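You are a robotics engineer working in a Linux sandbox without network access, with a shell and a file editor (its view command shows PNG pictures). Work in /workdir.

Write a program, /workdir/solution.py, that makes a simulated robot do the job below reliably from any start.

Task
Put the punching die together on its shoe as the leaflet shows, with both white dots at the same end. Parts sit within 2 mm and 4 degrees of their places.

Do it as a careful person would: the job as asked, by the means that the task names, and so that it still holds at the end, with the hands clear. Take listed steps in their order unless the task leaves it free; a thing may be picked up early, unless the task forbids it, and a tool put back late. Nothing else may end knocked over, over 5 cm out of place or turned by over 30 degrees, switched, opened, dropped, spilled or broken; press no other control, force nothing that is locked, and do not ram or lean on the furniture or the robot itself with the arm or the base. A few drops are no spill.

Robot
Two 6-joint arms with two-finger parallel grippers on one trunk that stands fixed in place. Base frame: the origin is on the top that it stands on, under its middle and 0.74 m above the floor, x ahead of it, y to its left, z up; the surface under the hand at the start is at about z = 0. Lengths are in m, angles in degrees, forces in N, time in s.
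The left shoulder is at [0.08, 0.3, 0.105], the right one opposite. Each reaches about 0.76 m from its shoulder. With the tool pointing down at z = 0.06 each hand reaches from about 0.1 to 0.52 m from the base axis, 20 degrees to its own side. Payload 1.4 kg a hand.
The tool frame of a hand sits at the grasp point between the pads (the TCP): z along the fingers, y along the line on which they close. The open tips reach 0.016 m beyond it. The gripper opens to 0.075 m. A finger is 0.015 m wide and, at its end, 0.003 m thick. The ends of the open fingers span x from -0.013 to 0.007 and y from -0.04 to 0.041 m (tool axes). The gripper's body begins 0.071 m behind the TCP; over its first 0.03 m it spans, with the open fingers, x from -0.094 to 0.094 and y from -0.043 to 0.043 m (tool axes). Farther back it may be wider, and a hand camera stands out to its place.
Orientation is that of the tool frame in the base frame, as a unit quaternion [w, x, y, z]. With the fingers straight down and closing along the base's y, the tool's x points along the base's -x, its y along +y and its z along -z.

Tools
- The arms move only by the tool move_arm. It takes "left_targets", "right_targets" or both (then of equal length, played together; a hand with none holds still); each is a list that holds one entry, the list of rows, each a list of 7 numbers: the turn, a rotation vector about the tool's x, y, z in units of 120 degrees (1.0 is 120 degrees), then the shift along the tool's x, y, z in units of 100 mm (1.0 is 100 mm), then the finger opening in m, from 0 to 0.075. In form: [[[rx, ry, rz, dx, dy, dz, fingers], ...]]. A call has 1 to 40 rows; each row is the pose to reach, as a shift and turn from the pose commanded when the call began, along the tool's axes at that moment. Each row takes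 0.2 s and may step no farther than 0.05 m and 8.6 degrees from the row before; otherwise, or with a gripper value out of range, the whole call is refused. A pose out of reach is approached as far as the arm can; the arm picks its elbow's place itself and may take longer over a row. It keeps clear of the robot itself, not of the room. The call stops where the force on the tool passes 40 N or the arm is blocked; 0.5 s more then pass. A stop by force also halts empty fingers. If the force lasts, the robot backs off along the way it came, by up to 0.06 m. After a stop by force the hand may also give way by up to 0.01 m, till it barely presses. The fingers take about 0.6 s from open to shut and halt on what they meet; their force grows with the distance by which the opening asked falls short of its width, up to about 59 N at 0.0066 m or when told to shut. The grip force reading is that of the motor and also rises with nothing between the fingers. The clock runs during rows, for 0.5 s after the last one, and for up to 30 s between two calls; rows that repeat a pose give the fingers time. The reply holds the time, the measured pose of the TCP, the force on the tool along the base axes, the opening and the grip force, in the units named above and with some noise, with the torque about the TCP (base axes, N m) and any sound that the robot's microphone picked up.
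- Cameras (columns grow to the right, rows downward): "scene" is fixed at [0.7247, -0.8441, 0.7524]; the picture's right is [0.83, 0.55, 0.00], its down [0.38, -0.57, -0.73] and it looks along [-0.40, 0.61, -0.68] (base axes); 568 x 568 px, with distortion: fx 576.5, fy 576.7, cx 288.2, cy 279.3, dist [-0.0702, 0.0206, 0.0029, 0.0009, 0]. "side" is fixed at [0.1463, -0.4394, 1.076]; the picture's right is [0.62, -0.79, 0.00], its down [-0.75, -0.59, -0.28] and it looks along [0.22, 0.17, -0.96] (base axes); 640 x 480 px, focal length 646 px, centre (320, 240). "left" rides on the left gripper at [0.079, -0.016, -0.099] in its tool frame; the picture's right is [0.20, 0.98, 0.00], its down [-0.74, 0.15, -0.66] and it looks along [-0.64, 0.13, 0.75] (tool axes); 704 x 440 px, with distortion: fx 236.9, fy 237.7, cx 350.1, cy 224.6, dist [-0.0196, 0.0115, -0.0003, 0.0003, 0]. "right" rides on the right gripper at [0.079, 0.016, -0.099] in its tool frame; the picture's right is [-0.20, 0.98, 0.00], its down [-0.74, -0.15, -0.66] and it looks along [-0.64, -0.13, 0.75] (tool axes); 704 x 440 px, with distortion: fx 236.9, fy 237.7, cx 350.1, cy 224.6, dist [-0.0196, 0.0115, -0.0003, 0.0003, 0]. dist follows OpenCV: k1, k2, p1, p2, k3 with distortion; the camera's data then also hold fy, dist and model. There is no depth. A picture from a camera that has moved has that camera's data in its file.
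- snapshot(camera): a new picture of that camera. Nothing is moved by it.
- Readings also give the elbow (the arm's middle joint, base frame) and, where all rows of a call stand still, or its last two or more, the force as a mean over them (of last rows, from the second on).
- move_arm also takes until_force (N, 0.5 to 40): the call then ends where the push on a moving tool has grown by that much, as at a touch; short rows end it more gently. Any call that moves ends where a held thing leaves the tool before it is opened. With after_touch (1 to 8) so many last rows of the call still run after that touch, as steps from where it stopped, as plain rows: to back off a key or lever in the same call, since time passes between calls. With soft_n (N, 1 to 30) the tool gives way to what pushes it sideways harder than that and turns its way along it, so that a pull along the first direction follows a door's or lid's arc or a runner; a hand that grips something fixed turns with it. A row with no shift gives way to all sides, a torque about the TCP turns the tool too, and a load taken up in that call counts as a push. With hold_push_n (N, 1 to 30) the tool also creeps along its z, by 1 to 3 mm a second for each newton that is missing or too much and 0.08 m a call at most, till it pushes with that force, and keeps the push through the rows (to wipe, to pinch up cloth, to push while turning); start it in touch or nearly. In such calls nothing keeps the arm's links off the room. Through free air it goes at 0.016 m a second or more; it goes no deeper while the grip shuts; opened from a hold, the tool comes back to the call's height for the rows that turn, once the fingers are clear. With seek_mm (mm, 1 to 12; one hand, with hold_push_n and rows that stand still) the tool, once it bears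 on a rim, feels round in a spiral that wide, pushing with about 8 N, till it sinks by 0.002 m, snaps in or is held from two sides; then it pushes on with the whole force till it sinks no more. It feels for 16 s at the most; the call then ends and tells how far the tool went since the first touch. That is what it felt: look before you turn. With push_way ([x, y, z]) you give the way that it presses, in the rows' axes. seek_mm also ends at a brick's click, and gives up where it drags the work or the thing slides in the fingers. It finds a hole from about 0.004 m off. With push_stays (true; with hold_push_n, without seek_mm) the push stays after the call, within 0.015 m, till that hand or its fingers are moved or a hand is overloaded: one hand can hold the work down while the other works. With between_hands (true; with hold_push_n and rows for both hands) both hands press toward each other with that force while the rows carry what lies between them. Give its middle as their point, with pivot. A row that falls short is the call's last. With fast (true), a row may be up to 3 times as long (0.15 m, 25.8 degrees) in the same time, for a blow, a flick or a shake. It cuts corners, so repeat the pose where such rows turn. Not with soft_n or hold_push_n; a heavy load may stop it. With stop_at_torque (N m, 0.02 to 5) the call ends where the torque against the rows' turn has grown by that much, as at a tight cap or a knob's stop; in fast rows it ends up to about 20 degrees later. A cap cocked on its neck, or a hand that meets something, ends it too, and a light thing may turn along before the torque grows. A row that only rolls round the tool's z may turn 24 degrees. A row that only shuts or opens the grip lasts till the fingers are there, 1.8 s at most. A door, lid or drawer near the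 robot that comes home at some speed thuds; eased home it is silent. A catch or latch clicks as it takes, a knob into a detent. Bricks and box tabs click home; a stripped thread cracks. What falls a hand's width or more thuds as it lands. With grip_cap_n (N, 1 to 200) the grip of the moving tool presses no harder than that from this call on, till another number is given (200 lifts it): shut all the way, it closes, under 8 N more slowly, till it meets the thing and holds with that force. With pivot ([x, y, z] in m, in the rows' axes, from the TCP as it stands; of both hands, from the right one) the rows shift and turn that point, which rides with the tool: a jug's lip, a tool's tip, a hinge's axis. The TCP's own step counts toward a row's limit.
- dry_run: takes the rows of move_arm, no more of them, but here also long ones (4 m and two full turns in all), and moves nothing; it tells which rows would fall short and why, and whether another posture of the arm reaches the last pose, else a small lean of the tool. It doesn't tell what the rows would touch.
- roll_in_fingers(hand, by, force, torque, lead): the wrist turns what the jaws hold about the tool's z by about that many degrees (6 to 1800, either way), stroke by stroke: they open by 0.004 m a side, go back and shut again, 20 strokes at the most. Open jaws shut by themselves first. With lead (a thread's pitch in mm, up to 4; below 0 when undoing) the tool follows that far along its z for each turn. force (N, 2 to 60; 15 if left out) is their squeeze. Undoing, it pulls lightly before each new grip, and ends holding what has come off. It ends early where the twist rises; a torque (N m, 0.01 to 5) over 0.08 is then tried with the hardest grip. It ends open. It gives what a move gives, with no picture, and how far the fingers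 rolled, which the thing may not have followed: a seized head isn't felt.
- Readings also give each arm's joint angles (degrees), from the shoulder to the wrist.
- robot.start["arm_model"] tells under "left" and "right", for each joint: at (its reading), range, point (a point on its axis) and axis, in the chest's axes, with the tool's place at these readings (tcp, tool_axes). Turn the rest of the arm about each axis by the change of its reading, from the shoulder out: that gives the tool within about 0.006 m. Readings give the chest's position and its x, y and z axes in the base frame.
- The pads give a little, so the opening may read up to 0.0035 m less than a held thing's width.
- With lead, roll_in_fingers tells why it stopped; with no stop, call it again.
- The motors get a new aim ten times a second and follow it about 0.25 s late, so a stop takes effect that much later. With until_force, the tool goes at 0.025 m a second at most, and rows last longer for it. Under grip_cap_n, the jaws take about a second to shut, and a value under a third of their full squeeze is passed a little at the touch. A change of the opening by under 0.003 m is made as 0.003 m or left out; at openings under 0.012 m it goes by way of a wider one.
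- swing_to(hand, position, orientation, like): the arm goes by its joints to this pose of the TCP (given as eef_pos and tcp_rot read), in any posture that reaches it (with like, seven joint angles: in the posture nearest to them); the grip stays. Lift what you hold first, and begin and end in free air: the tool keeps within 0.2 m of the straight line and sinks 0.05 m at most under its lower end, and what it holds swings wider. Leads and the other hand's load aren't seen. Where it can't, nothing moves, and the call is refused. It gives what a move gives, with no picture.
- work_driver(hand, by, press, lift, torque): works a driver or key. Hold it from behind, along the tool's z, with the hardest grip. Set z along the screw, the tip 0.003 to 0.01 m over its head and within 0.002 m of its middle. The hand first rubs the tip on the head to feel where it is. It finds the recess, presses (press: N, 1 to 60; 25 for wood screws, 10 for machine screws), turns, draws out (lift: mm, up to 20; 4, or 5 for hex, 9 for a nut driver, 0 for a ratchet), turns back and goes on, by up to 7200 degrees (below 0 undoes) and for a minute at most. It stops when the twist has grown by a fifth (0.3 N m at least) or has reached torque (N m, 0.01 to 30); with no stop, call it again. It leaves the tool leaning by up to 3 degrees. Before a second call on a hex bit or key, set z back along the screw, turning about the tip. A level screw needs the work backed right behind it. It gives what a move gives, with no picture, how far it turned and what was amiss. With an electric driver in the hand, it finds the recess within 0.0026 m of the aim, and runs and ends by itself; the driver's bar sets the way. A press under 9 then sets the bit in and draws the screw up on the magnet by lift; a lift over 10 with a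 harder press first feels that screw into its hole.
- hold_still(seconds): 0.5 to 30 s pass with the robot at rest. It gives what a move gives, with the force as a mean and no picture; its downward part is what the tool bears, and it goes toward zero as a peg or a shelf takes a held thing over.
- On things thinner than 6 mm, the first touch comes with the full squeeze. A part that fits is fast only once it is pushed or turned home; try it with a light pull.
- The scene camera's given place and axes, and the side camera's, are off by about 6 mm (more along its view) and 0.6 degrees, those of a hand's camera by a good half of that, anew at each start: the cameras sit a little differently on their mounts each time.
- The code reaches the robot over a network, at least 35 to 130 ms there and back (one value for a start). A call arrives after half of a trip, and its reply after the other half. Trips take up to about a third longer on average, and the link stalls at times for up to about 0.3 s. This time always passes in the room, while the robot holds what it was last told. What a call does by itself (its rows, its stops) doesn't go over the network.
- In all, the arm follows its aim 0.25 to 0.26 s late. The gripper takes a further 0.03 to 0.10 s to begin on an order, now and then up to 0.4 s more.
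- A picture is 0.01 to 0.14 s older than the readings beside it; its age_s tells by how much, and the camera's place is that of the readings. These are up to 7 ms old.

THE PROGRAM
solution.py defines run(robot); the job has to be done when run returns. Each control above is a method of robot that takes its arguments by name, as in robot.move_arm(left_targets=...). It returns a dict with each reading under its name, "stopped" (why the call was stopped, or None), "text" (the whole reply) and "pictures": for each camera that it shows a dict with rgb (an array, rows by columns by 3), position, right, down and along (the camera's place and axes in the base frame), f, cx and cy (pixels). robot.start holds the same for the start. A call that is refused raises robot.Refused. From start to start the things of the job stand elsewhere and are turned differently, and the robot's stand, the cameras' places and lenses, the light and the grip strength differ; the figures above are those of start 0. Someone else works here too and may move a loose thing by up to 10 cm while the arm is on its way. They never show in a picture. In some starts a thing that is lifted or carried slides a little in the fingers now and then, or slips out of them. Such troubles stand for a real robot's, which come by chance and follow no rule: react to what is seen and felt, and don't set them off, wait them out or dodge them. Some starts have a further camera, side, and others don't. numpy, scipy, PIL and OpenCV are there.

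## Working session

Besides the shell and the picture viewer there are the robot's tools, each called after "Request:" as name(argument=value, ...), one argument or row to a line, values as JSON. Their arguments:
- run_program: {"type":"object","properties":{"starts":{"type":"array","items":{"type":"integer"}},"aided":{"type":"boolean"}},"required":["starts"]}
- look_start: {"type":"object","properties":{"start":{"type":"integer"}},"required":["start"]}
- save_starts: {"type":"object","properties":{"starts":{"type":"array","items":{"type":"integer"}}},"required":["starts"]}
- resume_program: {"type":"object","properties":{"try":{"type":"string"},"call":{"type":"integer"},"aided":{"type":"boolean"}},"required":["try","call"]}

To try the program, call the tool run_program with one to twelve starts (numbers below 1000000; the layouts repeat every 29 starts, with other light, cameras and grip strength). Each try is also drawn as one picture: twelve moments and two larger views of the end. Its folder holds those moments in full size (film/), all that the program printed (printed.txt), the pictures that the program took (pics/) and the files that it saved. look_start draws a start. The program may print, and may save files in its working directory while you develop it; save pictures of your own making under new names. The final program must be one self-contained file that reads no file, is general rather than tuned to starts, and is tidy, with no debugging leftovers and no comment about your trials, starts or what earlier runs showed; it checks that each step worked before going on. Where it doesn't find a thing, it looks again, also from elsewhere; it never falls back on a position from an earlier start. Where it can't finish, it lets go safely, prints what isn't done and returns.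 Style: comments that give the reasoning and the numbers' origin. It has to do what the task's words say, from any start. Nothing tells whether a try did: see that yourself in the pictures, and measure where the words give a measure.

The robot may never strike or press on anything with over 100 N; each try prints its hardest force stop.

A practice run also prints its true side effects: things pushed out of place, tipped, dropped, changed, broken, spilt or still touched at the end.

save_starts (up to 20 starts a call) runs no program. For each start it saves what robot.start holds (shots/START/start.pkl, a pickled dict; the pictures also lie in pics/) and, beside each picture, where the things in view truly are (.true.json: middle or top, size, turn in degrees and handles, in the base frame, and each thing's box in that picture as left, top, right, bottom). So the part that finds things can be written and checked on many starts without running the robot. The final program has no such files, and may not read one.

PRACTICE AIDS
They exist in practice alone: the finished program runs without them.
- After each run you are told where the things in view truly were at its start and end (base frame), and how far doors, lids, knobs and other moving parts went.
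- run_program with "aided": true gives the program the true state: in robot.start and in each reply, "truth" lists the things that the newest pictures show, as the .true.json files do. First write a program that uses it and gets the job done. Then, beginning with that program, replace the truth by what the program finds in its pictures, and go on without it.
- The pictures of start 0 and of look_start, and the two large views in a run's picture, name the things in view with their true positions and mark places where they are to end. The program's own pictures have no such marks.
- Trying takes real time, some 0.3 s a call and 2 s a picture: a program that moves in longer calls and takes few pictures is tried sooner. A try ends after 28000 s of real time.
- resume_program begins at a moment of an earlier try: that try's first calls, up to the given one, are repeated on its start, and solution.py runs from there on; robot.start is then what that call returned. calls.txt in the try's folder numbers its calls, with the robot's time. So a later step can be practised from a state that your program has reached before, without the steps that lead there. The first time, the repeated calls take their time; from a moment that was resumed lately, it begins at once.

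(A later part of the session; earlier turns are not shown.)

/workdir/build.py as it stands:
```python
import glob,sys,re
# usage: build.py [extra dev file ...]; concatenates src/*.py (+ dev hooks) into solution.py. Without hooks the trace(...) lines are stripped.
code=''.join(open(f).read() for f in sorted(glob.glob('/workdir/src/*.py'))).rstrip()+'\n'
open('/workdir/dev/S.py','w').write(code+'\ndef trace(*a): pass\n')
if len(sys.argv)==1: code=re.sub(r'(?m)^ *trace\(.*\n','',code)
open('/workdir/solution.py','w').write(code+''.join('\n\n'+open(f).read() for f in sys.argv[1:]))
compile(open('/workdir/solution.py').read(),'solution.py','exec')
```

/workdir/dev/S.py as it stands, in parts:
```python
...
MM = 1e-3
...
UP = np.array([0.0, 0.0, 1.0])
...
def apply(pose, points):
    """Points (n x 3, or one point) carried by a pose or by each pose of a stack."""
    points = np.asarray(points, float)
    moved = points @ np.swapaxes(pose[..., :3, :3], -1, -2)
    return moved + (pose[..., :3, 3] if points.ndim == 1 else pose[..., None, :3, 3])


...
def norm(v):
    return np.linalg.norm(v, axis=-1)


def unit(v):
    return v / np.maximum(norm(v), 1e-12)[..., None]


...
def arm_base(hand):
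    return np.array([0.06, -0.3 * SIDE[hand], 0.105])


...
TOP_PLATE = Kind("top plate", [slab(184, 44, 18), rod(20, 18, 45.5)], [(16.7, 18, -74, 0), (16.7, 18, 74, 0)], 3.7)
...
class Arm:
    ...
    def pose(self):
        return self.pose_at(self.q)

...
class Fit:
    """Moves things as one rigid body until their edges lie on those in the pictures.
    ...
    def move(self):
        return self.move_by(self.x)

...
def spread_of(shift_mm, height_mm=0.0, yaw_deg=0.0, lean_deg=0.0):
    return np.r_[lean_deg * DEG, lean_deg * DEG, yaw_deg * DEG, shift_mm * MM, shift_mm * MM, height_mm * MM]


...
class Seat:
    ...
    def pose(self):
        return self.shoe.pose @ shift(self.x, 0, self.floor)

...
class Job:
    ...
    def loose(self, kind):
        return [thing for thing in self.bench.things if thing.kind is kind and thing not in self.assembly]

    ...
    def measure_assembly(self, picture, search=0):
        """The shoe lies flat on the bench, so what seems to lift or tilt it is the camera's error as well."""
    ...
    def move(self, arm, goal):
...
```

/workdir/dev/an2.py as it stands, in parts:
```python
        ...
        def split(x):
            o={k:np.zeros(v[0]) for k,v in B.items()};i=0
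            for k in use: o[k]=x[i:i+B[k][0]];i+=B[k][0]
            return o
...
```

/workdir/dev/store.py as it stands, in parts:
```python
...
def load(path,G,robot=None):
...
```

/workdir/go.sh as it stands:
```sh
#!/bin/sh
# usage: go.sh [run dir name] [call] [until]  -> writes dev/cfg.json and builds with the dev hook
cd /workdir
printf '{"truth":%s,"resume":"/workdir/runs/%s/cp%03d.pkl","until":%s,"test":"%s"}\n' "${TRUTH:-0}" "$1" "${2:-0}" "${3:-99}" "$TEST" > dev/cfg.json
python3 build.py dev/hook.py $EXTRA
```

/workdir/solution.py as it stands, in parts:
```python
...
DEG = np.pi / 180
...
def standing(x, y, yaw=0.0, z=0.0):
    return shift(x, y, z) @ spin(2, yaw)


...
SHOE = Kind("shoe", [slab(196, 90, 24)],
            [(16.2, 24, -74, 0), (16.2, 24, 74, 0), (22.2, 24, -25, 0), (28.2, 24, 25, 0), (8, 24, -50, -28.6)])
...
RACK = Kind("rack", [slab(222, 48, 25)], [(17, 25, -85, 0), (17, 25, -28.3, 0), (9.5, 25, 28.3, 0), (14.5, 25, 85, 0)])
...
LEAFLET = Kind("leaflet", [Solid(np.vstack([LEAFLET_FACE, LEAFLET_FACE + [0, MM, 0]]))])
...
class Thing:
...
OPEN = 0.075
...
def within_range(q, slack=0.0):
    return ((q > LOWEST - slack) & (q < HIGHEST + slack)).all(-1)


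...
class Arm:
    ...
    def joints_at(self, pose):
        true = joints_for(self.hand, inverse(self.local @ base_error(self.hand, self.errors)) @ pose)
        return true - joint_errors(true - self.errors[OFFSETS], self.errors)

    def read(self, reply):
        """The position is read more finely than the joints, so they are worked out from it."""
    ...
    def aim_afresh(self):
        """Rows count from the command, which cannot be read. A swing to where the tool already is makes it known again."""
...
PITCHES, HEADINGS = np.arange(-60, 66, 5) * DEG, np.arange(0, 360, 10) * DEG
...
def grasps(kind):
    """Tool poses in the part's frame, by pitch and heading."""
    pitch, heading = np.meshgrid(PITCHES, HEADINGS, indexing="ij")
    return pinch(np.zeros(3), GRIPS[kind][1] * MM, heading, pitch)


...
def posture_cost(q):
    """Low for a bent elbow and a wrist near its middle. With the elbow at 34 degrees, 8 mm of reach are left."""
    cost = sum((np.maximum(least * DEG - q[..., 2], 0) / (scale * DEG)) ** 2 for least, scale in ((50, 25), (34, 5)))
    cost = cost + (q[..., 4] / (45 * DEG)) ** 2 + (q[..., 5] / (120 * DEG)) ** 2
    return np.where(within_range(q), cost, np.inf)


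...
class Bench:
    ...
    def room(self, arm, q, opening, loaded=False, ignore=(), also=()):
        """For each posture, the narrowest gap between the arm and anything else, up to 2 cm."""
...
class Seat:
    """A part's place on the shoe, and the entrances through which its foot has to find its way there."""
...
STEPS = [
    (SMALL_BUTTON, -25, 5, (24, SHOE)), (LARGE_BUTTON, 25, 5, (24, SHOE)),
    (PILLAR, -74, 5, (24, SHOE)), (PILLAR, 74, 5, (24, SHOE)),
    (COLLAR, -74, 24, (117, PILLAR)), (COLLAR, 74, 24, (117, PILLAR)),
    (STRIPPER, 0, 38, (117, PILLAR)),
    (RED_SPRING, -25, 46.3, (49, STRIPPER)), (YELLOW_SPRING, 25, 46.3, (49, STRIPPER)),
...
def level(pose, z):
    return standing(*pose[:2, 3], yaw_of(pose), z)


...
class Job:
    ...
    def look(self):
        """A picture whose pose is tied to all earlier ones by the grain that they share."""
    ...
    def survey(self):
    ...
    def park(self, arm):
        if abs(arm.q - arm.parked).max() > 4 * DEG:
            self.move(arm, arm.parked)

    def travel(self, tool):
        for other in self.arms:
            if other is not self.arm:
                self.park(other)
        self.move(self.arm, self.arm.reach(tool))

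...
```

```bash
cd /workdir && cat dev/hook.py; cat dev/S.py; cat dev/store.py; sed -n 75,271p src/40_arm.py
```

```text
import sys,os,time,json,traceback;sys.path.insert(0,'/workdir/dev')
import store
np.set_printoptions(precision=2,suppress=True,linewidth=200)
class Spy:
    def __init__(s,r): s.r,s.n,s.start,s.Refused,s.last,s.truth=r,0,r.start,r.Refused,r.start,None
    def __getattr__(s,k):
        def f(**a):
            out=getattr(s.r,k)(**a);s.n+=1
            if 'truth' in out: s.truth=out['truth']
            if k=='snapshot' and 'SURVEY' not in SEEN: [SEEN.setdefault((t['name'],tuple(t['centre']),t['tilt']),1) for t in s.truth or []]
            if k!='snapshot': s.last=out
            if out.get('stopped'): say('STOPPED',out['stopped'][:150])
            [say('SHORT',v) for k2,v in out.items() if 'out of reach' in k2]
            [say('KEY',k2,v) for k2,v in out.items() if not k2.startswith(('left_','right_','chest')) and k2 not in ('stopped','text','time_s','pictures','truth','taken') and k!='dry_run' and 'joints allow' not in k2 and 'out of reach' not in k2]
            return out
        return f
def say(*a): print(SPY.n,*a,file=LOG,flush=True)
def fm(v,u=1,p=1): return '['+' '.join('%.*f'%(p,x/u) for x in np.ravel(v))+']'
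STEERS=[]
SEEN={}
def show_truth():
    for t in SPY.truth or []:
        k=(t['name'],tuple(t['centre']),t['tilt'])
        if k not in SEEN:
            if SEEN.get('started'): say('   truth',t['name'],t['centre'],t['yaw'],'tilt',t['tilt'],t['foot_top_z'])
            SEEN[k]=1
    if SPY.truth: SEEN['started']=1
def trace(what,*a):
    if what in('steer','down'):
        arm,pose,free=a;point=arm.in_hand[:3,3] if arm.held else PAD;e=apply(arm.pose,point)-apply(pose,point);h=unit(apply(pose,point)[:2]-arm_base(arm.hand)[:2])
        say(' down ' if what=='down' else ' glide' if free else ' push ','z%.1f'%(apply(pose,point)[2]/MM),'rtz',fm([e[:2]@h,e[1]*h[0]-e[0]*h[1],e[2]],MM),'turn',fm(untwist(arm.pose@inverse(pose))[:3],DEG),'eq',fm(arm.q-arm.goal,DEG,1),'Fz %.0f'%SPY.last[arm.hand+'_wrist_force'][2])
        STEERS.append((what,arm.hand,arm.goal.copy(),arm.q.copy(),arm.aim.copy(),arm.way.copy(),free,arm.held and arm.held.kind.name,SPY.n))
    elif what=='travel':
        arm,goal=a;say(' travel',arm.hand,fm(goal,DEG,0),'err',fm((arm.pose-arm.pose_at(goal))[:3,3],MM),'bias',fm(arm.bias,DEG))
        STEERS.append((what,arm.hand,arm.goal.copy(),arm.q.copy(),arm.aim.copy(),arm.way.copy(),True,arm.held and arm.held.kind.name,SPY.n))
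    elif what=='press':
        arm,point,force=a;say(' press %d'%force,'z%.1f'%((apply(arm.pose,point)[2]+force*FLEX)/MM),'F',fm(SPY.last.get(arm.hand+'_mean force',SPY.last[arm.hand+'_wrist_force']),1,0),'lag',fm(arm.aim-arm.q-arm.bias,DEG))
    elif what=='trouble':
        job,e=a;say('TROUBLE',e,'| width %.1f'%(job.arm.width/MM),'tool',fm(job.arm.pose[:3,3],MM,0))
        trace('look',job,job.snapshot(job.arm));show_truth()
    elif what=='survey':
        SEEN['SURVEY']=SEEN['started']=1;job=a[0];say('SURVEY',len(job.bench.things),'missing',[k.name for k in set(PARTS+[SHOE,RACK,LEAFLET]) if sum(t.kind is k for t in job.bench.things)<max(1,PARTS.count(k))],'errors',*[fm(x.errors[:6],DEG) for x in job.arms])
    elif what=='look':
        job,p=a;C=job.calibration;n=len(C.pictures)-1
        say(' look','grain',len(getattr(p,'grain',[])),'links',sum(len(l) for l in C.links if n in l[0,:2]),'own',fm(p.own[:3],DEG,2),fm(p.own[3:],MM))
        keep=job.calibration;job.calibration=None;tc=job.bench.to_clutter;job.bench.to_clutter=None
        store.dump((job,p,SPY.truth),'look%03d.pkl'%SPY.n,globals(),SPY);job.calibration=keep;job.bench.to_clutter=tc
    elif what=='fit':
        w,t,f=a;say('  fit',w,t.kind.name,'sup %.2f n %d'%(f.support,f.count),'x',fm(f.x[:3],DEG),fm(f.x[3:6],MM),'%.2f'%f.x[6])
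    elif what=='inhand':
        t,an,tried,best=a;i=[x is best for x in tried].index(True);d=untwist(inverse(an)@best[1]@inverse(t.pose)@an)
        say('  note slid' if i else '  inhand',i,t.kind.name,fm(d[:3],DEG),fm(d[3:],MM),'ev',fm([x[0] for x in tried],1,0),'sup %.2f n %d'%(best[2].support,best[2].count))
    elif what=='held':
        arm,c=a;d=untwist(inverse(c.left)@inverse(arm.in_hand));say('  held off (tool axes)',fm(d[:3],DEG),fm(d[3:],MM))
    elif what=='search':
        k,spot,found=a;say('  note search',k.name,fm(spot,1,2),*['%.2f%s%s'%(s,'L' if t.fallen else 'U',fm(t.middle,MM,0)) for s,t in sorted(found,key=lambda x:-x[0])[:3]],'t %.0f'%(time.time()-T0))
    elif what=='plan' and isinstance(a[2],Drag):
        seat,t,c=a
        if c.arm: T=t.pose@c.taken;say('PLAN relay drag',t.kind.name,fm(t.middle[:2],1,3),c.arm.hand,'cost %.1f pitch %.0f roll %.0f skew %.0f'%(c.cost,np.arccos(-T[2,2])/DEG,np.arcsin(T[2,1])/DEG,np.arcsin(c.taken[0,1])/DEG*(not t.kind.round)),fm((c.moves[-1]@t.pose-t.pose)[:2,3],MM,0),'turn %.0f'%(untwist(c.moves[-1])[2]/DEG)) if c.moves is not None else 0
    elif what=='plan':
        seat,t,c=a;say('PLAN',t.kind.name,round(seat.x/MM),'at',fm(t.pose[:2,3],1,3),c.arm.hand,'cost %.1f'%c.cost,'pitch %.0f'%(PITCHES[c.index[1]]/DEG),'drop %.0f'%(c.drop/MM),'' if c.spot is None else 'relay '+fm(c.spot[:2,3],1,2),'t %.0f'%(time.time()-T0))
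    elif what=='checkpoint':
        store.dump(a[0],'cp%03d.pkl'%SPY.n,globals(),SPY);say('CHECKPOINT')
        show_truth()
        if sum(s.thing is not None for s in a[0].seats)>=CFG.get('until',99): raise KeyboardInterrupt
    else: say(' ',what,*a)
def run(robot):
    global SPY,LOG,T0,CFG
    SPY=Spy(robot);LOG=open('trace.txt','w');T0=time.time();CFG=json.load(open('/workdir/dev/cfg.json'))
    try:
        if robot.start.get('time_s',1)>0:
            job=store.load(CFG['resume'],globals(),SPY);SPY.n=int(CFG['resume'][-7:-4])
            SEEN['SURVEY']=1;job.__dict__.setdefault('lost',[]);old=job.seats;job.seats=[Seat(job.shoe,*s) for s in STEPS]
            for s,o in zip(job.seats,old): s.thing=o.thing
            job.bench.__dict__.setdefault('round_upper_arm',AMPLE_ROUND_ARM)
            for a in job.arms: a.__dict__.setdefault('dead_ends',[])
            for t in job.bench.things: t.__dict__.setdefault('doubted',0);t.__dict__.setdefault('missed',[])
        else: job=Job(SPY)
        if CFG.get('test'): globals()[CFG['test']](job)
        else: job.work();job.leave()
    except KeyboardInterrupt: pass
    except Hopeless as e: print('Not done:',e);say('TROUBLE hopeless',e);job.leave()
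    except Exception: print(traceback.format_exc()[-400:]);say(traceback.format_exc())
    import pickle;pickle.dump(STEERS,open('steers.pkl','wb'))
    import resource;print('calls',SPY.n,'real',round(time.time()-T0),'MB',resource.getrusage(resource.RUSAGE_SELF).ru_maxrss//1024)
"""Puts the punching die together on its shoe, step by step as the leaflet shows.

The arms' readings are several millimetres off and the parts fit to within one. So both arms first calibrate
themselves on the grain of the bench top while they survey it. From then on each part is measured in a hand
camera's pictures before it is taken, in the fingers together with the hole it goes into, and again once it
is let go. A part that has been moved or has fallen is looked for, and fitted anew.
"""
import collections
import contextlib
import functools
import itertools

import cv2
import numpy as np
from numpy.linalg import inv as inverse
from scipy.ndimage import gaussian_filter1d
from scipy.sparse import csr_matrix
from scipy.spatial import ConvexHull
from scipy.spatial.distance import cdist
from scipy.spatial.transform import Rotation

MM = 1e-3
DEG = np.pi / 180
UP = np.array([0.0, 0.0, 1.0])


# ---------------------------------------------------------------------------
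# Poses: 4 x 4 matrices. Most helpers also take stacks of them.
# ---------------------------------------------------------------------------

def shift(x, y=0.0, z=0.0):
    """A pure translation, from three numbers or from a stack of points."""
    p = np.array([x, y, z]) if np.ndim(x) == 0 else np.asarray(x)
    pose = np.zeros(p.shape[:-1] + (4, 4)) + np.eye(4)
    pose[..., :3, 3] = p
    return pose


def spin(axis, angle):
    """A pure turn about coordinate axis 0, 1 or 2."""
    i, j = (axis + 1) % 3, (axis + 2) % 3
    pose = np.zeros(np.shape(angle) + (4, 4)) + np.eye(4)
    pose[..., i, i] = pose[..., j, j] = np.cos(angle)
    pose[..., j, i] = np.sin(angle)
    pose[..., i, j] = -np.sin(angle)
    return pose


def twist(x):
    """The pose given by a rotation vector x[:3] and a shift x[3:]."""
    x = np.asarray(x, float)
    pose = shift(x[..., 3:])
    pose[..., :3, :3] = Rotation.from_rotvec(x[..., :3].reshape(-1, 3)).as_matrix().reshape(x.shape[:-1] + (3, 3))
    return pose


def untwist(pose):
    return np.concatenate([Rotation.from_matrix(pose[..., :3, :3]).as_rotvec(), pose[..., :3, 3]], -1)


def apply(pose, points):
    """Points (n x 3, or one point) carried by a pose or by each pose of a stack."""
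    points = np.asarray(points, float)
    moved = points @ np.swapaxes(pose[..., :3, :3], -1, -2)
    return moved + (pose[..., :3, 3] if points.ndim == 1 else pose[..., None, :3, 3])


def standing(x, y, yaw=0.0, z=0.0):
    return shift(x, y, z) @ spin(2, yaw)


def yaw_of(pose):
    return np.arctan2(pose[..., 1, 0], pose[..., 0, 0])


def lean_of(pose):
    return np.arccos(np.clip(pose[..., 2, 2], -1, 1))


def wrap(angle):
    return (angle + np.pi) % (2 * np.pi) - np.pi


def norm(v):
    return np.linalg.norm(v, axis=-1)


def unit(v):
    return v / np.maximum(norm(v), 1e-12)[..., None]


def in_batches(function, stack, axes, size):
    """Applies a function to a stack of items with that many axes each, so many at a time, which keeps its arrays small."""
    outer = stack.shape[:stack.ndim - axes]
    items = stack.reshape((-1,) + stack.shape[len(outer):])
    results = np.concatenate([function(items[i:i + size]) for i in range(0, max(len(items), 1), size)])
    return results.reshape(outer + results.shape[1:])


# ---------------------------------------------------------------------------
# Arm kinematics. Lengths and limits are those of robot.start["arm_model"];
# the left arm is the right one's mirror image in its readings only.
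# ---------------------------------------------------------------------------

SIDE = {"right": 1, "left": -1}
JOINT_AXES = (2, 1, 1, 1, 0, 2)
JOINT_STEPS = np.array([[0, 0, 0], [0.02, 0, 0], [0, 0, 0.264], [-0.06, 0, 0.245], [0, 0, 0.0739], [0, 0, 0]])
WRIST_TO_TCP = np.array([0.044, 0, 0.1664])
ELBOW_BEND = np.arctan2(0.06, 0.245)


def arm_base(hand):
    return np.array([0.06, -0.3 * SIDE[hand], 0.105])


def link_poses(hand, q):
    pose, poses = shift(arm_base(hand)), []
    for j, axis in enumerate(JOINT_AXES):
        pose = pose @ shift(JOINT_STEPS[j]) @ spin(axis, q[..., j])
        poses.append(pose)
    return poses


def forward(hand, q):
    return link_poses(hand, q)[5] @ shift(WRIST_TO_TCP)


def joints_for(hand, tool):
    """Closed-form inverse kinematics, elbow up; NaN where the pose is out of reach."""
    wrist = apply(tool, -WRIST_TO_TCP) - arm_base(hand)
    q1 = np.arctan2(wrist[..., 1], wrist[..., 0])
    m = spin(2, -q1) @ tool
    pitch = np.arctan2(m[..., 0, 2], m[..., 2, 2]) % (2 * np.pi)
    q5 = -np.arcsin(np.clip(m[..., 1, 2], -1, 1))
    q6 = np.arctan2(m[..., 1, 0], m[..., 1, 1])
    upper, fore, last = norm(JOINT_STEPS[2:5])
    r = norm(wrist[..., :2]) - JOINT_STEPS[1, 0] - last * np.sin(pitch)
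    z = wrist[..., 2] - last * np.cos(pitch)
    cosine = (r * r + z * z - upper ** 2 - fore ** 2) / (2 * upper * fore)
    bend = np.arccos(np.where(abs(cosine) < 1, cosine, np.nan))
    q2 = np.arctan2(r, z) - np.arctan2(fore * np.sin(bend), upper + fore * cosine)
    q3 = bend + ELBOW_BEND
    return np.stack([q1, q2, q3, pitch - q2 - q3, q5, q6], -1)


def jacobian(hand, q):
    """Turn and shift of the TCP (base axes) for each joint's unit turn."""
    links = link_poses(hand, q)
    tcp = apply(links[5], WRIST_TO_TCP)
    axes = np.array([link[:3, axis] for link, axis in zip(links, JOINT_AXES)])
    return np.hstack([axes, np.cross(axes, tcp - np.array([link[:3, 3] for link in links]))]).T


def tool_pose(point, heading, pitch):
    """The tool at a point with its jaws level, fingers leaning by pitch toward the heading."""
    return shift(np.asarray(point, float)) @ spin(2, heading) @ spin(1, np.pi - pitch)


# ---------------------------------------------------------------------------
# Solids: convex bodies that give edges to look for, hide other edges and
# have to be kept clear of.
# ---------------------------------------------------------------------------

class Solid:
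    def __init__(self, points, planes=None):
        self.points = np.array(points, float)
        if planes is None:
            planes = np.unique(ConvexHull(self.points).equations.round(6), axis=0)
        self.planes = planes
        self.centre = (self.points.min(0) + self.points.max(0)) / 2
        self.radius = norm(self.points - self.centre).max()

    def distance(self, points):
        """Signed distance; beside an edge or corner it errs on the short side."""
        return (points @ self.planes[:, :3].T + self.planes[:, 3]).max(-1)

    def hides(self, eye, points, grow):
        """Whether the body, grown by that much, lies between the eye and each point."""
        start = eye @ self.planes[:, :3].T + self.planes[:, 3] - grow
        rate = (points - eye) @ self.planes[:, :3].T
        t = -start / np.where(abs(rate) < 1e-12, 1e-12, rate)
        enter = np.where(rate < 0, t, 0).max(1)
        leave = np.where(rate < 0, 1, t).min(1)
        return enter < np.minimum(leave, 1)

    def edges(self, eye):
        """The outline as seen from the eye: start and end points of its pieces."""
        ahead = unit(self.centre - eye)
        across = unit(np.cross(ahead, np.eye(3)[np.argmin(abs(ahead))]))
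        rays = self.points - eye
        flat = rays @ np.array([across, np.cross(ahead, across)]).T / np.maximum(rays @ ahead, 1e-3)[:, None]
        ring = self.points[cv2.convexHull(flat.astype(np.float32), returnPoints=False)[:, 0]]
        return ring, np.roll(ring, -1, 0)


class Box(Solid):
    def __init__(self, length, width, z0, z1, x=0.0):
        self.low, self.high = np.array([x - length / 2, -width / 2, z0]), np.array([x + length / 2, width / 2, z1])
        super().__init__(list(itertools.product(*zip(self.low, self.high))))

    def distance(self, points):
        out = np.maximum(self.low - points, points - self.high)
        return norm(np.maximum(out, 0)) + np.minimum(out.max(-1), 0)

    def edges(self, eye):
        """Every edge that borders a face turned to the eye."""
        facing = np.where(self.points == self.low, eye < self.low, eye > self.high)
        pairs = [(i, i | bit) for axis, bit in enumerate((4, 2, 1)) for i in range(8)
                 if not i & bit and np.delete(facing[i], axis).any()]
        return self.points[[i for i, _ in pairs]], self.points[[j for _, j in pairs]]


def circle(radius, z, x=0.0, y=0.0, count=48):
    a = np.arange(count) * 2 * np.pi / count
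    return np.c_[x + radius * np.cos(a), y + radius * np.sin(a), np.full(count, z)]
< truncated lines 301-2566 >
... hand clear, and notes what has to be looked for."""
        arm = self.arm
        if not isinstance(trouble, Missing):
            self.carry = None
        elif trouble.thing not in self.lost:
            self.lost.append(trouble.thing)
        if arm.held:
            arm.set_opening(0)
            if not holds(arm, arm.held.kind):
                self.lost.append(arm.held)
                arm.held = None
        if not arm.held and arm.opening == 0:
            arm.set_opening(arm.width + TAKE_ROOM)
        self.back_out()

    def work(self):
        trouble = None
        for _ in range(len(STEPS) + SPARE_ROUNDS):
            try:
                if trouble:
                    self.recover(trouble)
                    trouble = None
                if not self.bench.things:
                    self.survey()
                if not self.seats:
                    self.take_stock()
                for seat in self.seats:
                    # A punch falls with its spring.
                    fallen = seat.kind in PUNCHES and not self.guide_of(seat.guide)
                    if fallen and seat.thing and seat.thing not in self.lost:
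                        self.lost.insert(0, seat.thing)
                    if seat.thing in self.lost:
                        seat.thing = None
                while self.lost:
                    self.find_again(self.lost[-1])
                    self.lost.pop()
                seat = next((seat for seat in self.seats if not seat.thing), None)
                if seat is None:
                    return
                self.watch_the_clock()
                trace("checkpoint", self)
                self.fill(seat)
            except Trouble as error:
                trace("trouble", self, error)
                print(f"Setback at {self.arm.time:.0f} s: {error}")
                trouble = error
        raise Hopeless(f"too much went wrong; last of all, {trouble}")

    def leave(self):
        """Puts down what is still held and takes both hands away."""
        for _ in range(4):
            try:
                self.recover(None)
                if self.arm.held:
                    self.set_down(self.bench.spot_for(self.arm))
                for arm in self.arms:
                    self.park(arm)
                return
            except (Trouble, Hopeless) as error:
                print("While leaving:", error)


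def run(robot):
    job = Job(robot)
    try:
        job.work()
    except (Hopeless, ArithmeticError, LookupError, ValueError, cv2.error) as reason:  # a fit may break down on an odd picture
        print(f"Not done: {reason}.")
        print("Still to be fitted:", ", ".join(seat.kind.name for seat in job.seats if not seat.thing) or "all parts")
    finally:
        job.leave()

def trace(*a): pass
import zlib,pickle,os,numpy as np
def dump(obj,path,G,robot):
    names={id(v):k for k,v in G.items() if isinstance(v,G['Kind']) or (isinstance(v,type) and v.__module__==G['Kind'].__module__)}
    class P(pickle.Pickler):
        def persistent_id(s,o):
            if o is robot: return ('robot',)
            if id(o) in names: return ('g',names[id(o)])
            if isinstance(o,np.ndarray) and o.dtype==np.uint8 and o.shape==(440,704,3):
                k=zlib.crc32(o[::9].tobytes())
                if k not in SAVED:
                    f=os.path.abspath('rgb%08x.npy'%k);np.save(f,o);SAVED[k]=(f,None)
                return ('rgb',SAVED[k][0])
            if isinstance(o,np.ndarray) and o.dtype==np.float32 and o.shape[:2]==(440,704): return ('none',)
            if isinstance(o,np.ndarray) and o.dtype in(np.float32,np.float16) and o.ndim==2 and o.shape[1]==128:
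                if id(o) not in SAVED:
                    f=os.path.abspath('mark%03d.npy'%len(SAVED));np.save(f,o);SAVED[id(o)]=(f,o)
                return ('rgb',SAVED[id(o)][0])
    with open(path,'wb') as f: P(f).dump(obj)
SAVED={};LOADED={}
def load(path,G,robot=None):
    class U(pickle.Unpickler):
        def persistent_load(s,p):
            if p[0]=='robot': return robot
            if p[0]=='g': return G[p[1]]
            if p[0]=='none': return None
            if p[1] not in LOADED:
                o=LOADED[p[1]]=np.load(p[1]);SAVED[id(o)]=(p[1],o)
            return LOADED[p[1]]
    with open(path,'rb') as f: return U(f).load()
        model = robot.start["arm_model"][hand]
        tool = pose_from_axes(model["tool_axes"], np.add(model["tcp"], [0, 0, arm_base(hand)[2]]))
        self.given_mount = inverse(tool) @ given_camera_pose(robot.start["pictures"][hand])
        self.errors = USUAL_ERRORS.copy()
        self.local = np.eye(4)  # what the latest picture shows beyond these errors
        self.q = joints_for(hand, tool)
        self.aim = self.q.copy()  # the commanded pose, as joint angles
        self.goal = self.q.copy()  # the readings that this command was meant to give
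        self.way = np.zeros(6)  # the sense in which each joint turned last
        self.bias = np.zeros(6)  # command minus reading, apart from friction and load
        self.opening = self.width = OPEN
        self.force = self.time = 0.0
        self.angles = robot.start[hand + "_joint angles"]  # as the robot gives them
        self.held = None  # the thing in the fingers
        self.in_hand = None  # and its pose in the tool frame
        self.dead_ends = []  # postures that it could not get to
        self.parked = FOLDED - [25 * DEG * SIDE[hand], 0, 0, 0, 0, 0]  # turned away from the other arm

    @property
    def mount(self):
        return self.given_mount @ twist(self.errors[MOUNT])

    @property
    def pose(self):
        return self.pose_at(self.q)

    def pose_at(self, q):
        """Where the tool truly is at these readings."""
        return self.local @ true_tool(self.hand, q, self.errors)

    def joints_at(self, pose):
        true = joints_for(self.hand, inverse(self.local @ base_error(self.hand, self.errors)) @ pose)
        return true - joint_errors(true - self.errors[OFFSETS], self.errors)

    def read(self, reply):
        """The position is read more finely than the joints, so they are worked out from it."""
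        w, x, y, z = reply[self.hand + "_tcp_rot"]
        tool = shift(np.array(reply[self.hand + "_eef_pos"], float))
        tool[:3, :3] = Rotation.from_quat([x, y, z, w]).as_matrix()
        self.angles, self.time = reply[self.hand + "_joint angles"], reply["time_s"]
        a, s = self.angles, SIDE[self.hand]
        coarse = np.array([a[0] * s, a[1], a[3], a[4], (a[5] - 90) * s, a[6] * s]) * DEG
        have = forward(self.hand, coarse)
        miss = np.r_[untwist(tool @ inverse(have))[:3], tool[:3, 3] - have[:3, 3]]
        weight = 1 / np.repeat([0.07 * DEG, 0.08 * MM], 3)
        rows = np.vstack([jacobian(self.hand, coarse) * weight[:, None], np.eye(6) / (0.04 * DEG)])
        self.q = coarse + np.linalg.lstsq(rows, np.r_[miss * weight, np.zeros(6)], rcond=None)[0]
        self.width, self.force = reply[self.hand + "_width"], norm(reply[self.hand + "_wrist_force"])
        if self.held:
            self.held.pose = self.pose @ self.in_hand

    def lead_for(self, q, point, force):
        """How far the command has to be ahead of the joints for a point of the tool to press straight down."""
        lever = forward(self.hand, q)[:3, :3] @ point
        return -force * np.r_[np.cross(lever, UP), UP] @ jacobian(self.hand, q) / STIFFNESS

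    def rows_between(self, a, b, step, turn):
        tools = forward(self.hand, np.linspace(a, b, 9))
        moves = untwist(inverse(tools[:-1]) @ tools[1:])
        return int(max(8 * norm(moves[:, 3:]).max() / step, 8 * norm(moves[:, :3]).max() / turn) * 0.999) + 1

    def aim_afresh(self):
        """Rows count from the command, which cannot be read. A swing to where the tool already is makes it known again."""
        self.aim, self.goal = self.q.copy(), self.q.copy()
        self.way, self.bias = np.zeros(6), np.zeros(6)
        tool = forward(self.hand, self.q)
        orientation = np.roll(Rotation.from_matrix(tool[:3, :3]).as_quat(), 1)
        # If the swing is refused, the command still lies close to the readings.
        with contextlib.suppress(self.robot.Refused):
            self.read(self.robot.swing_to(hand=self.hand, position=tool[:3, 3].tolist(),
                                          orientation=orientation.tolist(), like=list(self.angles)))
        trace("note", "aim afresh", (self.q - self.aim) / DEG)

    def play(self, aims, **options):
        """Sends joint aims as rows; 22 rows at most turn the tool by less than half a turn."""
        aims = np.clip(aims, np.minimum(LOWEST - 2 * DEG, self.aim), np.maximum(HIGHEST + 2 * DEG, self.aim))
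        aims = np.vstack([np.linspace(a, b, self.rows_between(a, b, ROW_SHIFT, ROW_TURN) + 1)[1:]
                          for a, b in zip([self.aim] + list(aims), aims)])
        for first in range(0, len(aims), 22):
            chunk = aims[first:first + 22]
            steps = untwist(inverse(forward(self.hand, self.aim)) @ forward(self.hand, chunk))
            rows = np.c_[steps[:, :3] / (120 * DEG), steps[:, 3:] / 0.1, np.full(len(chunk), self.opening)]
            try:
                reply = self.robot.move_arm(**{self.hand + "_targets": [rows.tolist()]}, **options)
            except self.robot.Refused as refusal:
                self.goal = self.q.copy()
                raise Trouble(f"a move was refused: {refusal}") from refusal
            self.read(reply)
            # A row that falls short ends the call as well, though it does not count as a stop.
            ended = reply["stopped"] or next((f"{key}: {reply[key]}" for key in reply if "out of reach" in key), None)
            if ended:
                self.aim_afresh()
                raise Trouble(ended)
            self.aim = chunk[-1]

    def follow(self, goals, step=TRAVEL_STEP, rest=2, free=True):
        """Goes through these readings, with each joint's command ahead by its friction, its lag and its load.

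        In free air what is left over is allowed for from then on; of mere scatter, only a third.
        """
        path, ways, turning_from = [self.goal], [], self.q if free else self.goal
        for goal in goals:
            change = goal - turning_from
            self.way = np.where(abs(change) > 0.004 * DEG, np.sign(change), self.way)
            count = self.rows_between(path[-1], goal, step, 0.8 * ROW_TURN)
            shares = np.linspace(0, 1, count + 1)[1:]
            if count > 2:  # short steps at both ends keep the load from swinging
                shares = np.r_[shares[0] / 3, shares[:-1], 1 - shares[0] / 3, 1]
            path += list(path[-1] + (goal - path[-1]) * shares[:, None])
            ways += [self.way] * len(shares)
            turning_from = goal
        self.goal = path[-1]
        path, ways = np.array(path + path[-1:] * rest), np.array(ways + ways[-1:] * rest)
        aims = path[1:] + self.bias + PLAY * ways + WRIST_LAG * np.gradient(path, axis=0)[1:]
        if self.held:
            middle = apply(self.in_hand, self.held.kind.height / 2 * UP)
            aims -= [self.lead_for(q, middle, self.held.kind.weight) for q in path[1:]]
        self.play(aims)
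        if free:
            miss = self.goal - self.q
            self.bias = np.clip(self.bias + miss - 0.65 * np.clip(miss, -SCATTER, SCATTER), -3 * DEG, 3 * DEG)

    def reach(self, poses, partly=False):
        """The readings for these poses; with partly, for as many of them as come before the first one out of reach."""
        goals = self.joints_at(poses)
        good = within_range(goals, 2 * DEG)
        if partly:
            return goals[np.cumprod(good) > 0]
        if not good.all():
            raise Trouble(f"out of the {self.hand} arm's reach")
        return goals

    def glide(self, pose, step=0.012, rest=2, free=True, partly=False):
        """Goes straight to a pose close by, by that step a row."""
        start = self.pose_at(self.goal)
        move = untwist(inverse(start) @ pose)
        shares = np.linspace(0, 1, int(norm(move[3:]) / step) + 2)[1:]
        goals = self.reach(start @ twist(shares[:, None] * move), partly)
        if len(goals):
            self.follow(goals, 2 * step, rest, free)
        trace("steer", self, pose, free)

    def come_down(self, pose, height=6 * MM):
        """Reaches a pose from above, with every joint already turning as it will on the way farther down.

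        Small corrections drown in the joints' play. Made again from above, the same way repeats to a millimetre.
        """
        goal, above, below = self.reach(shift(np.outer([0, height, -3 * MM], UP)) @ pose)
        way = np.where(below < goal, -1, 1)
        start = goal - way * np.maximum((goal - above) * way, RUN_UP)
        self.follow([start, start, (start + 2 * goal) / 3, goal], 0.012, rest=3)
        trace("down", self, pose, True)

    def press(self, point, force):
        """Presses straight down with a point of the tool; gives that point's height.

        A command that merely lies deeper would not do: the soft wrist gives way, and the push turns sideways.
        """
        aim = self.q + self.bias + self.lead_for(self.q, point, force)
        self.play([(self.aim + aim) / 2, aim, aim, aim])
        self.goal = self.q.copy()
        trace("press", self, point, force)
        return apply(self.pose, point)[2] + force * FLEX

    def relax(self):
        """Takes the force off what the tool touches, so that nothing springs away when the fingers open.

        A few newtons do no harm and are left, as the scatter of a new command may lift a part off its seat.
        """
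        height, miss = self.pose[2, 3], (self.pose - self.pose_at(self.goal))[:3, 3]
        if norm(miss[:2]) > 1.5 * MM or miss[2] > 3.5 * MM:
            for force in (1, 3, 5):
                self.press(PAD, force)
                if self.pose[2, 3] < height + max(miss[2], 0) / 3 + MM:  # a third of the miss is the links' bend
                    break

    def press_home(self, point, height):
        """Presses no harder than it takes to keep the point going, until it has stopped at that height."""
        force, before = 14, np.inf
        for _ in range(20):
            now = self.press(point, force)
            if now < height - 3 * MM:  # there is nothing under it
                break
            if now > before - MM:
                if now < height + 0.5 * MM or self.force > HARDEST_PUSH or force > 1.4 * HARDEST_PUSH:
                    break
                force += 4
            before = now
        for force in (force / 2, -1, -1):
            self.press(point, force)

    def set_opening(self, opening, squeeze=200):
        """The squeeze (N) is the fingers' full one unless it is given."""
        self.opening = float(np.clip(opening, 0, OPEN))
        self.play([self.aim] * (4 if squeeze == 200 else 7), grip_cap_n=squeeze)
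```

```bash
cd /workdir && ./go.sh none 0 && cp final_v12.py solution.py && cat > dev/tp.py <<'EOF'
import sys,glob,S,store
from S import *
out=[]
for d in sorted(glob.glob('/workdir/runs/0[34][1467]_start*')):
    fs=sorted(glob.glob(d+'/look*.pkl'),key=lambda f:int(f.split('look')[-1][:-4]))
    if not fs: continue
    try: job,p,_=store.load(fs[-1],vars(S))
    except Exception as e: print(d[-12:],'ERR',str(e)[:40]);continue
    store.LOADED.clear();store.SAVED.clear()
    if sum(s.thing is not None for s in job.seats)!=11 or job.arm.held: continue
    seat=job.seats[-1];t=job.loose(TOP_PLATE)[0]
    job.measure_assembly(p);job.measure_assembly(p)
    t.pose=seat.pose
    f=Fit([t],[p],spread_of(1.5,1.0,1,0.5),job.bench.things)
    o=(apply(f.move@t.pose,23*MM*UP)-apply(seat.pose,23*MM*UP))/MM
    h=unit(seat.pose[:2,3]-arm_base(job.arm.hand)[:2]);sight=unit((seat.pose[:3,3]-p.eye)[:2])
    out.append(o)
    print(d[-12:],job.arm.hand[0],'xyz %5.1f %5.1f %5.1f'%tuple(o),'|%.1f|'%norm(o[:2]),'rad %5.1f tan %5.1f sight %5.1f'%(o[:2]@h,o[1]*h[0]-o[0]*h[1],o[:2]@sight),'sup %.2f'%f.support)
out=np.array(out);print(out.mean(0),out.std(0))
EOF
cd dev && timeout 550 python3 tp.py
```

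```text
031_start407 r xyz  -0.3  -0.1  -0.2 |0.3| rad  -0.3 tan   0.0 sight  -0.3 sup 0.82
031_start408 r xyz   0.4  -0.1  -0.4 |0.4| rad   0.3 tan  -0.3 sight   0.4 sup 0.84
031_start410 r xyz  -0.5  -0.2  -0.1 |0.6| rad  -0.6 tan   0.1 sight  -0.5 sup 0.82
031_start412 r xyz  -0.4   0.2   0.0 |0.4| rad  -0.3 tan   0.4 sight  -0.4 sup 0.88
031_start414 l xyz  -0.5  -0.4   0.1 |0.7| rad  -0.3 tan  -0.6 sight   0.0 sup 0.77
031_start415 r xyz   0.2  -0.3  -0.3 |0.4| rad   0.1 tan  -0.4 sight   0.3 sup 0.79
034_start416 l xyz   0.0   0.5  -0.0 |0.5| rad  -0.3 tan   0.4 sight   0.3 sup 0.81
034_start418 r xyz   0.1   0.2   0.1 |0.3| rad   0.2 tan   0.2 sight  -0.0 sup 0.83
034_start419 l xyz  -0.4  -0.3  -0.4 |0.5| rad  -0.2 tan  -0.5 sight  -0.4 sup 0.90
034_start422 l xyz  -0.1   0.7  -0.0 |0.7| rad  -0.4 tan   0.6 sight  -0.1 sup 0.85
034_start423 r xyz   0.1   0.1  -0.2 |0.2| rad   0.2 tan   0.0 sight   0.1 sup 0.85
034_start425 r xyz  -0.0   0.2  -0.6 |0.2| rad   0.1 tan   0.2 sight   0.1 sup 0.88
034_start432 r xyz  -0.0   0.2  -0.4 |0.2| rad   0.1 tan   0.1 sight  -0.0 sup 0.79
036_start411 l xyz  -0.2  -0.3  -0.1 |0.3| rad  -0.1 tan  -0.3 sight  -0.3 sup 0.84
036_start413 l xyz  -0.1  -0.4   0.0 |0.4| rad   0.1 tan  -0.4 sight   0.1 sup 0.79
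036_start417 r xyz  -0.3   0.4  -0.0 |0.5| rad  -0.1 tan   0.5 sight  -0.5 sup 0.85
036_start420 l xyz   0.0   0.1  -0.3 |0.1| rad  -0.0 tan   0.1 sight   0.0 sup 0.82
036_start421 r xyz  -0.0  -0.1  -0.5 |0.1| rad  -0.1 tan  -0.1 sight  -0.0 sup 0.80
036_start426 r xyz   0.4  -0.3  -0.5 |0.5| rad   0.3 tan  -0.4 sight   0.4 sup 0.78
036_start427 r xyz   0.0  -0.3   0.4 |0.3| rad  -0.1 tan  -0.3 sight  -0.2 sup 0.83
036_start428 r xyz  -0.5  -0.6  -0.0 |0.7| rad  -0.7 tan  -0.2 sight  -0.7 sup 0.74
037_start429 r xyz   0.5  -0.0  -0.8 |0.5| rad   0.4 tan  -0.2 sight   0.4 sup 0.77
037_start430 r xyz   0.2  -0.0  -0.1 |0.2| rad   0.2 tan  -0.1 sight   0.1 sup 0.78
037_start431 r xyz   0.2  -0.4  -1.0 |0.5| rad  -0.0 tan  -0.5 sight  -0.2 sup 0.56
037_start433 r xyz  -0.1  -0.1  -0.5 |0.1| rad  -0.1 tan  -0.0 sight  -0.1 sup 0.79
037_start434 r xyz   0.7   1.1  -0.4 |1.3| rad   1.2 tan   0.5 sight   1.2 sup 0.79
037_start435 r xyz   0.8  -0.8  -1.4 |1.2| rad   0.6 tan  -1.0 sight   1.0 sup 0.74
037_start436 r xyz   0.1  -0.2  -0.4 |0.2| rad  -0.0 tan  -0.2 sight  -0.0 sup 0.82
037_start437 r xyz   0.3  -0.1  -0.2 |0.3| rad   0.2 tan  -0.2 sight   0.2 sup 0.80
041_start451 l xyz  -0.5  -0.3  -0.0 |0.6| rad  -0.3 tan  -0.5 sight  -0.5 sup 0.78
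041_start457 r xyz   0.4  -0.9   0.0 |1.0| rad  -0.1 tan  -1.0 sight  -0.6 sup 0.68
041_start475 r xyz   0.4   0.5  -0.1 |0.6| rad   0.5 tan   0.3 sight   0.0 sup 0.86
041_start480 l xyz  -0.2   0.3  -0.1 |0.3| rad  -0.3 tan   0.1 sight  -0.2 sup 0.75
041_start509 l xyz  -0.2  -0.2  -0.5 |0.3| rad  -0.1 tan  -0.3 sight   0.2 sup 0.92
[ 0.01012851 -0.05834501 -0.26325293] [0.34010277 0.40359339 0.35291866]
```

Request:
save_starts(
  starts=[467],
)

```text
shots/467: start.pkl, pics/000_scene.true.json, pics/000_right.true.json, pics/000_left.true.json, pics/000_side.true.json
```

```bash
cd /workdir && cat build.py | head -30; tail -3 runs/043_start467/calls.txt; cat > dev/meas.py <<'EOF'
def trace(*a): pass
def run(robot):
    import pickle
    class W:
        start=pickle.load(open('/workdir/shots/467/start.pkl','rb'));Refused=robot.Refused
        def __getattr__(s,k): return getattr(robot,k)
    job=Job(W())
    for a in job.arms: a.read(robot.start);a.aim_afresh()
    job.survey()
    shoe=job.shoe=Thing(SHOE,standing(0.358,-0.123,-44*DEG))
    job.seats=[Seat(shoe,*s) for s in STEPS]
    for s in job.seats: s.thing=Thing(s.kind,s.pose)
    job.bench.things=[t for t in job.bench.things if t.kind in (LEAFLET,RACK)]+job.assembly
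    seat=job.seats[-1];top=seat.thing;arm=job.arm=job.arms[0]
    arm.opening=OPEN
    for pitch in (10,30):
      for h in range(0,36,3):
        tool=level(seat.pose,seat.hover)@grasps(TOP_PLATE)[int(np.argmin(abs(PITCHES-pitch*DEG))),h]
        q=arm.joints_at(tool)
        if not within_range(q) or posture_cost(q)>1.6 or job.bench.room(arm,q[None],OPEN)[0]<0.01: continue
        job.travel(tool);p=job.look()
        job.measure_assembly(p,12)
        seat.thing=None;job.measure_assembly(p);job.measure_assembly(p);seat.thing=top;top.pose=seat.pose
        f=Fit([top],[p],spread_of(2,1,1,0.5),job.bench.things)
        o=(apply(f.move@top.pose,23*MM*UP)-apply(seat.pose,23*MM*UP))/MM
        print(pitch,h*10,'offset %.1f %.1f %.1f'%tuple(o),'|%.1f|'%norm(o[:2]),'sight',np.round(unit((seat.pose[:3,3]-p.eye)[:2]),1),'sup %.2f'%f.support,'turn',np.round(f.x[:3]/DEG,1))
    job.park(arm)
EOF
python3 build.py dev/meas.py; tail -3 solution.py
```

```text
import glob,sys,re
# usage: build.py [extra dev file ...]; concatenates src/*.py (+ dev hooks) into solution.py. Without hooks the trace(...) lines are stripped.
code=''.join(open(f).read() for f in sorted(glob.glob('/workdir/src/*.py'))).rstrip()+'\n'
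open('/workdir/dev/S.py','w').write(code+'\ndef trace(*a): pass\n')
if len(sys.argv)==1: code=re.sub(r'(?m)^ *trace\(.*\n','',code)
open('/workdir/solution.py','w').write(code+''.join('\n\n'+open(f).read() for f in sys.argv[1:]))
compile(open('/workdir/solution.py').read(),'solution.py','exec')
393 742.9 s move_arm
394 742.9 s snapshot
395 747.8 s move_arm
        o=(apply(f.move@top.pose,23*MM*UP)-apply(seat.pose,23*MM*UP))/MM
        print(pitch,h*10,'offset %.1f %.1f %.1f'%tuple(o),'|%.1f|'%norm(o[:2]),'sight',np.round(unit((seat.pose[:3,3]-p.eye)[:2]),1),'sup %.2f'%f.support,'turn',np.round(f.x[:3]/DEG,1))
    job.park(arm)
```

Request:
resume_program(
  try="043_start467",
  call=395,
)

```text
start 467: the program ran to its end; ended at 902 s after 69 calls; force stops 0; side effects: none; picture: runs/045_start467/film.png
truly, at the start (base frame, m): die shoe middle [0.358, -0.123, 0.012], turned -44.0 degrees; guide pillar middle [0.099, 0.071, 0.06], turned -45.0 degrees; spacer collar middle [0.276, -0.185, 0.007], turned 101.0 degrees; guide pillar middle [0.139, 0.03, 0.06], turned -45.0 degrees; spacer collar middle [0.264, -0.404, 0.007], turned 28.0 degrees; small die button middle [0.503, -0.243, 0.014], turned -88.0 degrees; red die spring middle [0.545, -0.286, 0.014], turned -171.0 degrees; small punch middle [0.157, -0.033, 0.023], turned -87.0 degrees; large die button middle [0.349, -0.24, 0.014], turned -78.0 degrees; yellow die spring middle [0.561, -0.509, 0.014], turned -8.0 degrees; large punch middle [0.212, -0.209, 0.023], turned 166.0 degrees; stripper plate middle [0.208, 0.163, 0.006], turned -88.0 degrees; top plate middle [0.427, -0.035, 0.023], turned 142.0 degrees; spotting blue tin middle [0.269, 0.41, 0.03], turned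 -45.0 degrees; leaflet middle [0.621, 0.005, 0.133], turned -42.0 degrees
truly, at the end (base frame, m): die shoe middle [0.358, -0.123, 0.012], turned -44.0 degrees; guide pillar middle [0.411, -0.173, 0.061], turned -19.0 degrees; spacer collar middle [0.304, -0.072, 0.031], turned 118.0 degrees; guide pillar middle [0.304, -0.071, 0.061], turned -78.0 degrees; spacer collar middle [0.411, -0.174, 0.031], turned 74.0 degrees; small die button middle [0.34, -0.106, 0.019], turned -51.0 degrees; red die spring middle [0.339, -0.105, 0.06], turned -133.0 degrees; small punch middle [0.339, -0.105, 0.062], turned -121.0 degrees; large die button middle [0.376, -0.141, 0.019], turned -61.0 degrees; yellow die spring middle [0.375, -0.139, 0.06], turned 59.0 degrees; large punch middle [0.375, -0.14, 0.062], turned -178.0 degrees; stripper plate middle [0.358, -0.123, 0.044], turned -44.0 degrees; top plate middle [0.358, -0.121, 0.108], turned 136.0 degrees; spotting blue tin middle [0.269, 0.41, 0.03], turned -45.0 degrees
10 30 offset 0.9 -0.3 -0.3 |0.9| sight [ 0.9 -0.4] sup 0.87 turn [ 0.4 -0.5 -0. ]
10 60 offset 0.1 0.5 -0.9 |0.6| sight [1.  0.1] sup 0.79 turn [ 1.1 -0.4  0.2]
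10 90 offset -0.3 1.1 -0.4 |1.1| sight [0.8 0.6] sup 0.78 turn [1.2 0.  0.4]
10 120 offset 0.1 0.9 -0.4 |0.9| sight [0.4 0.9] sup 0.82 turn [1.  0.4 0.5]
30 0 offset 1.0 -0.5 -0.5 |1.1| sight [ 0.6 -0.8] sup 0.87 turn [-0.1 -0.2  0.5]
30 30 offset 0.7 0.4 -0.9 |0.8| sight [ 0.9 -0.4] sup 0.81 turn [ 0.6 -0.2  0.2]
30 60 offset 0.4 0.7 -1.1 |0.7| sight [1.  0.2] sup 0.80 turn [ 1.2 -0.5  0.4]
30 90 offset 0.2 0.8 -0.1 |0.8| sight [0.8 0.6] sup 0.78 turn [1.2 0.1 0.5]
30 120 offset 0.4 0.8 -0.4 |0.9| sight [0.3 0.9] sup 0.81 turn [1.1 0.3 0.5]
30 150 offset -0.3 1.7 -0.9 |1.7| sight [-0.2  1. ] sup 0.76 turn [0.8 0.3 0.3]
```

```bash
cd /workdir && python3 - <<'EOF'
s=open('dev/meas.py').read()
a=s.index("        seat.thing=None;");b=s.index("    job.park(arm)")
s=s[:a]+'''        keep=[s.thing for s in job.seats]
        for s in job.seats: s.thing=None
        job.measure_assembly(p);job.measure_assembly(p)
        for s,t in zip(job.seats,keep): s.thing=t;t.pose=s.pose
        f=Fit([top],[p],spread_of(2,1,1,0.7),job.bench.things)
        o=(apply(f.move@top.pose,23*MM*UP)-apply(seat.pose,23*MM*UP))/MM
        sight=unit(apply(seat.pose,18*MM*UP)-p.eye);c=np.array([-sight[1],sight[0]]);c=unit(c)
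        A.append(c);B.append(o[:2]@c)
        print(pitch,h*10,'offset %.1f %.1f %.1f'%tuple(o),'at true height',np.round((o-sight*o[2]/sight[2])[:2],1),'across',np.round(c,1),'%.1f'%B[-1],'shoe',np.round(shoe.pose[:2,3]/MM,1))
    print('from across-sight parts',np.linalg.lstsq(np.array(A),np.array(B),rcond=None)[0])
'''+s[b:]
s=s.replace("    arm.opening=OPEN\n","    arm.opening=OPEN;A=[];B=[]\n")
open('dev/meas.py','w').write(s)
EOF
python3 build.py dev/meas.py
```

```text
(no output)
```

Request:
resume_program(
  try="043_start467",
  call=395,
)

```text
start 467: the program ran to its end; ended at 886 s after 69 calls; force stops 0; side effects: none; picture: runs/046_start467/film.png
truly, at the start (base frame, m): die shoe middle [0.358, -0.123, 0.012], turned -44.0 degrees; guide pillar middle [0.099, 0.071, 0.06], turned -45.0 degrees; spacer collar middle [0.276, -0.185, 0.007], turned 101.0 degrees; guide pillar middle [0.139, 0.03, 0.06], turned -45.0 degrees; spacer collar middle [0.264, -0.404, 0.007], turned 28.0 degrees; small die button middle [0.503, -0.243, 0.014], turned -88.0 degrees; red die spring middle [0.545, -0.286, 0.014], turned -171.0 degrees; small punch middle [0.157, -0.033, 0.023], turned -87.0 degrees; large die button middle [0.349, -0.24, 0.014], turned -78.0 degrees; yellow die spring middle [0.561, -0.509, 0.014], turned -8.0 degrees; large punch middle [0.212, -0.209, 0.023], turned 166.0 degrees; stripper plate middle [0.208, 0.163, 0.006], turned -88.0 degrees; top plate middle [0.427, -0.035, 0.023], turned 142.0 degrees; spotting blue tin middle [0.269, 0.41, 0.03], turned -45.0 degrees; leaflet middle [0.621, 0.005, 0.133], turned -42.0 degrees
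truly, at the end (base frame, m): die shoe middle [0.358, -0.123, 0.012], turned -44.0 degrees; guide pillar middle [0.411, -0.173, 0.061], turned -19.0 degrees; spacer collar middle [0.304, -0.072, 0.031], turned 118.0 degrees; guide pillar middle [0.304, -0.071, 0.061], turned -78.0 degrees; spacer collar middle [0.411, -0.174, 0.031], turned 74.0 degrees; yellow die spring middle [0.375, -0.139, 0.06], turned 59.0 degrees; stripper plate middle [0.358, -0.123, 0.044], turned -44.0 degrees; top plate middle [0.358, -0.121, 0.108], turned 136.0 degrees; spotting blue tin middle [0.269, 0.41, 0.03], turned -45.0 degrees
10 30 offset -0.6 2.4 -0.2 at true height [-0.6  2.5] across [0.5 0.9] 1.8 shoe [ 341.1 -128. ]
10 60 offset 0.4 2.3 -0.4 at true height [0.2 2.3] across [-0.2  1. ] 2.2 shoe [ 340.1 -127.3]
10 90 offset -0.2 1.7 0.0 at true height [-0.2  1.7] across [-0.6  0.8] 1.5 shoe [ 340.8 -126.9]
10 120 offset -0.2 1.1 -0.2 at true height [-0.2  1. ] across [-0.9  0.4] 0.6 shoe [ 340.7 -125.4]
30 0 offset 0.3 1.1 -1.0 at true height [-0.4  1.9] across [0.8 0.6] 0.9 shoe [ 340.1 -126.6]
30 30 offset 0.3 0.9 -0.7 at true height [-0.3  1.2] across [0.3 0.9] 1.0 shoe [ 339.9 -126.7]
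30 60 offset 0.9 1.4 -1.1 at true height [-0.2  1.2] across [-0.2  1. ] 1.2 shoe [ 340.4 -127. ]
30 90 offset -0.6 0.9 -0.3 at true height [-0.8  0.7] across [-0.6  0.8] 1.0 shoe [ 341.7 -126.1]
30 120 offset 0.2 1.5 0.1 at true height [0.2 1.6] across [-0.9  0.3] 0.3 shoe [ 340.9 -126.3]
30 150 offset 0.2 2.7 -0.6 at true height [0.3 2.1] across [-1.  -0.2] -0.6 shoe [ 340.5 -126.7]
from across-sight parts [0.10615361 1.62774008]
```

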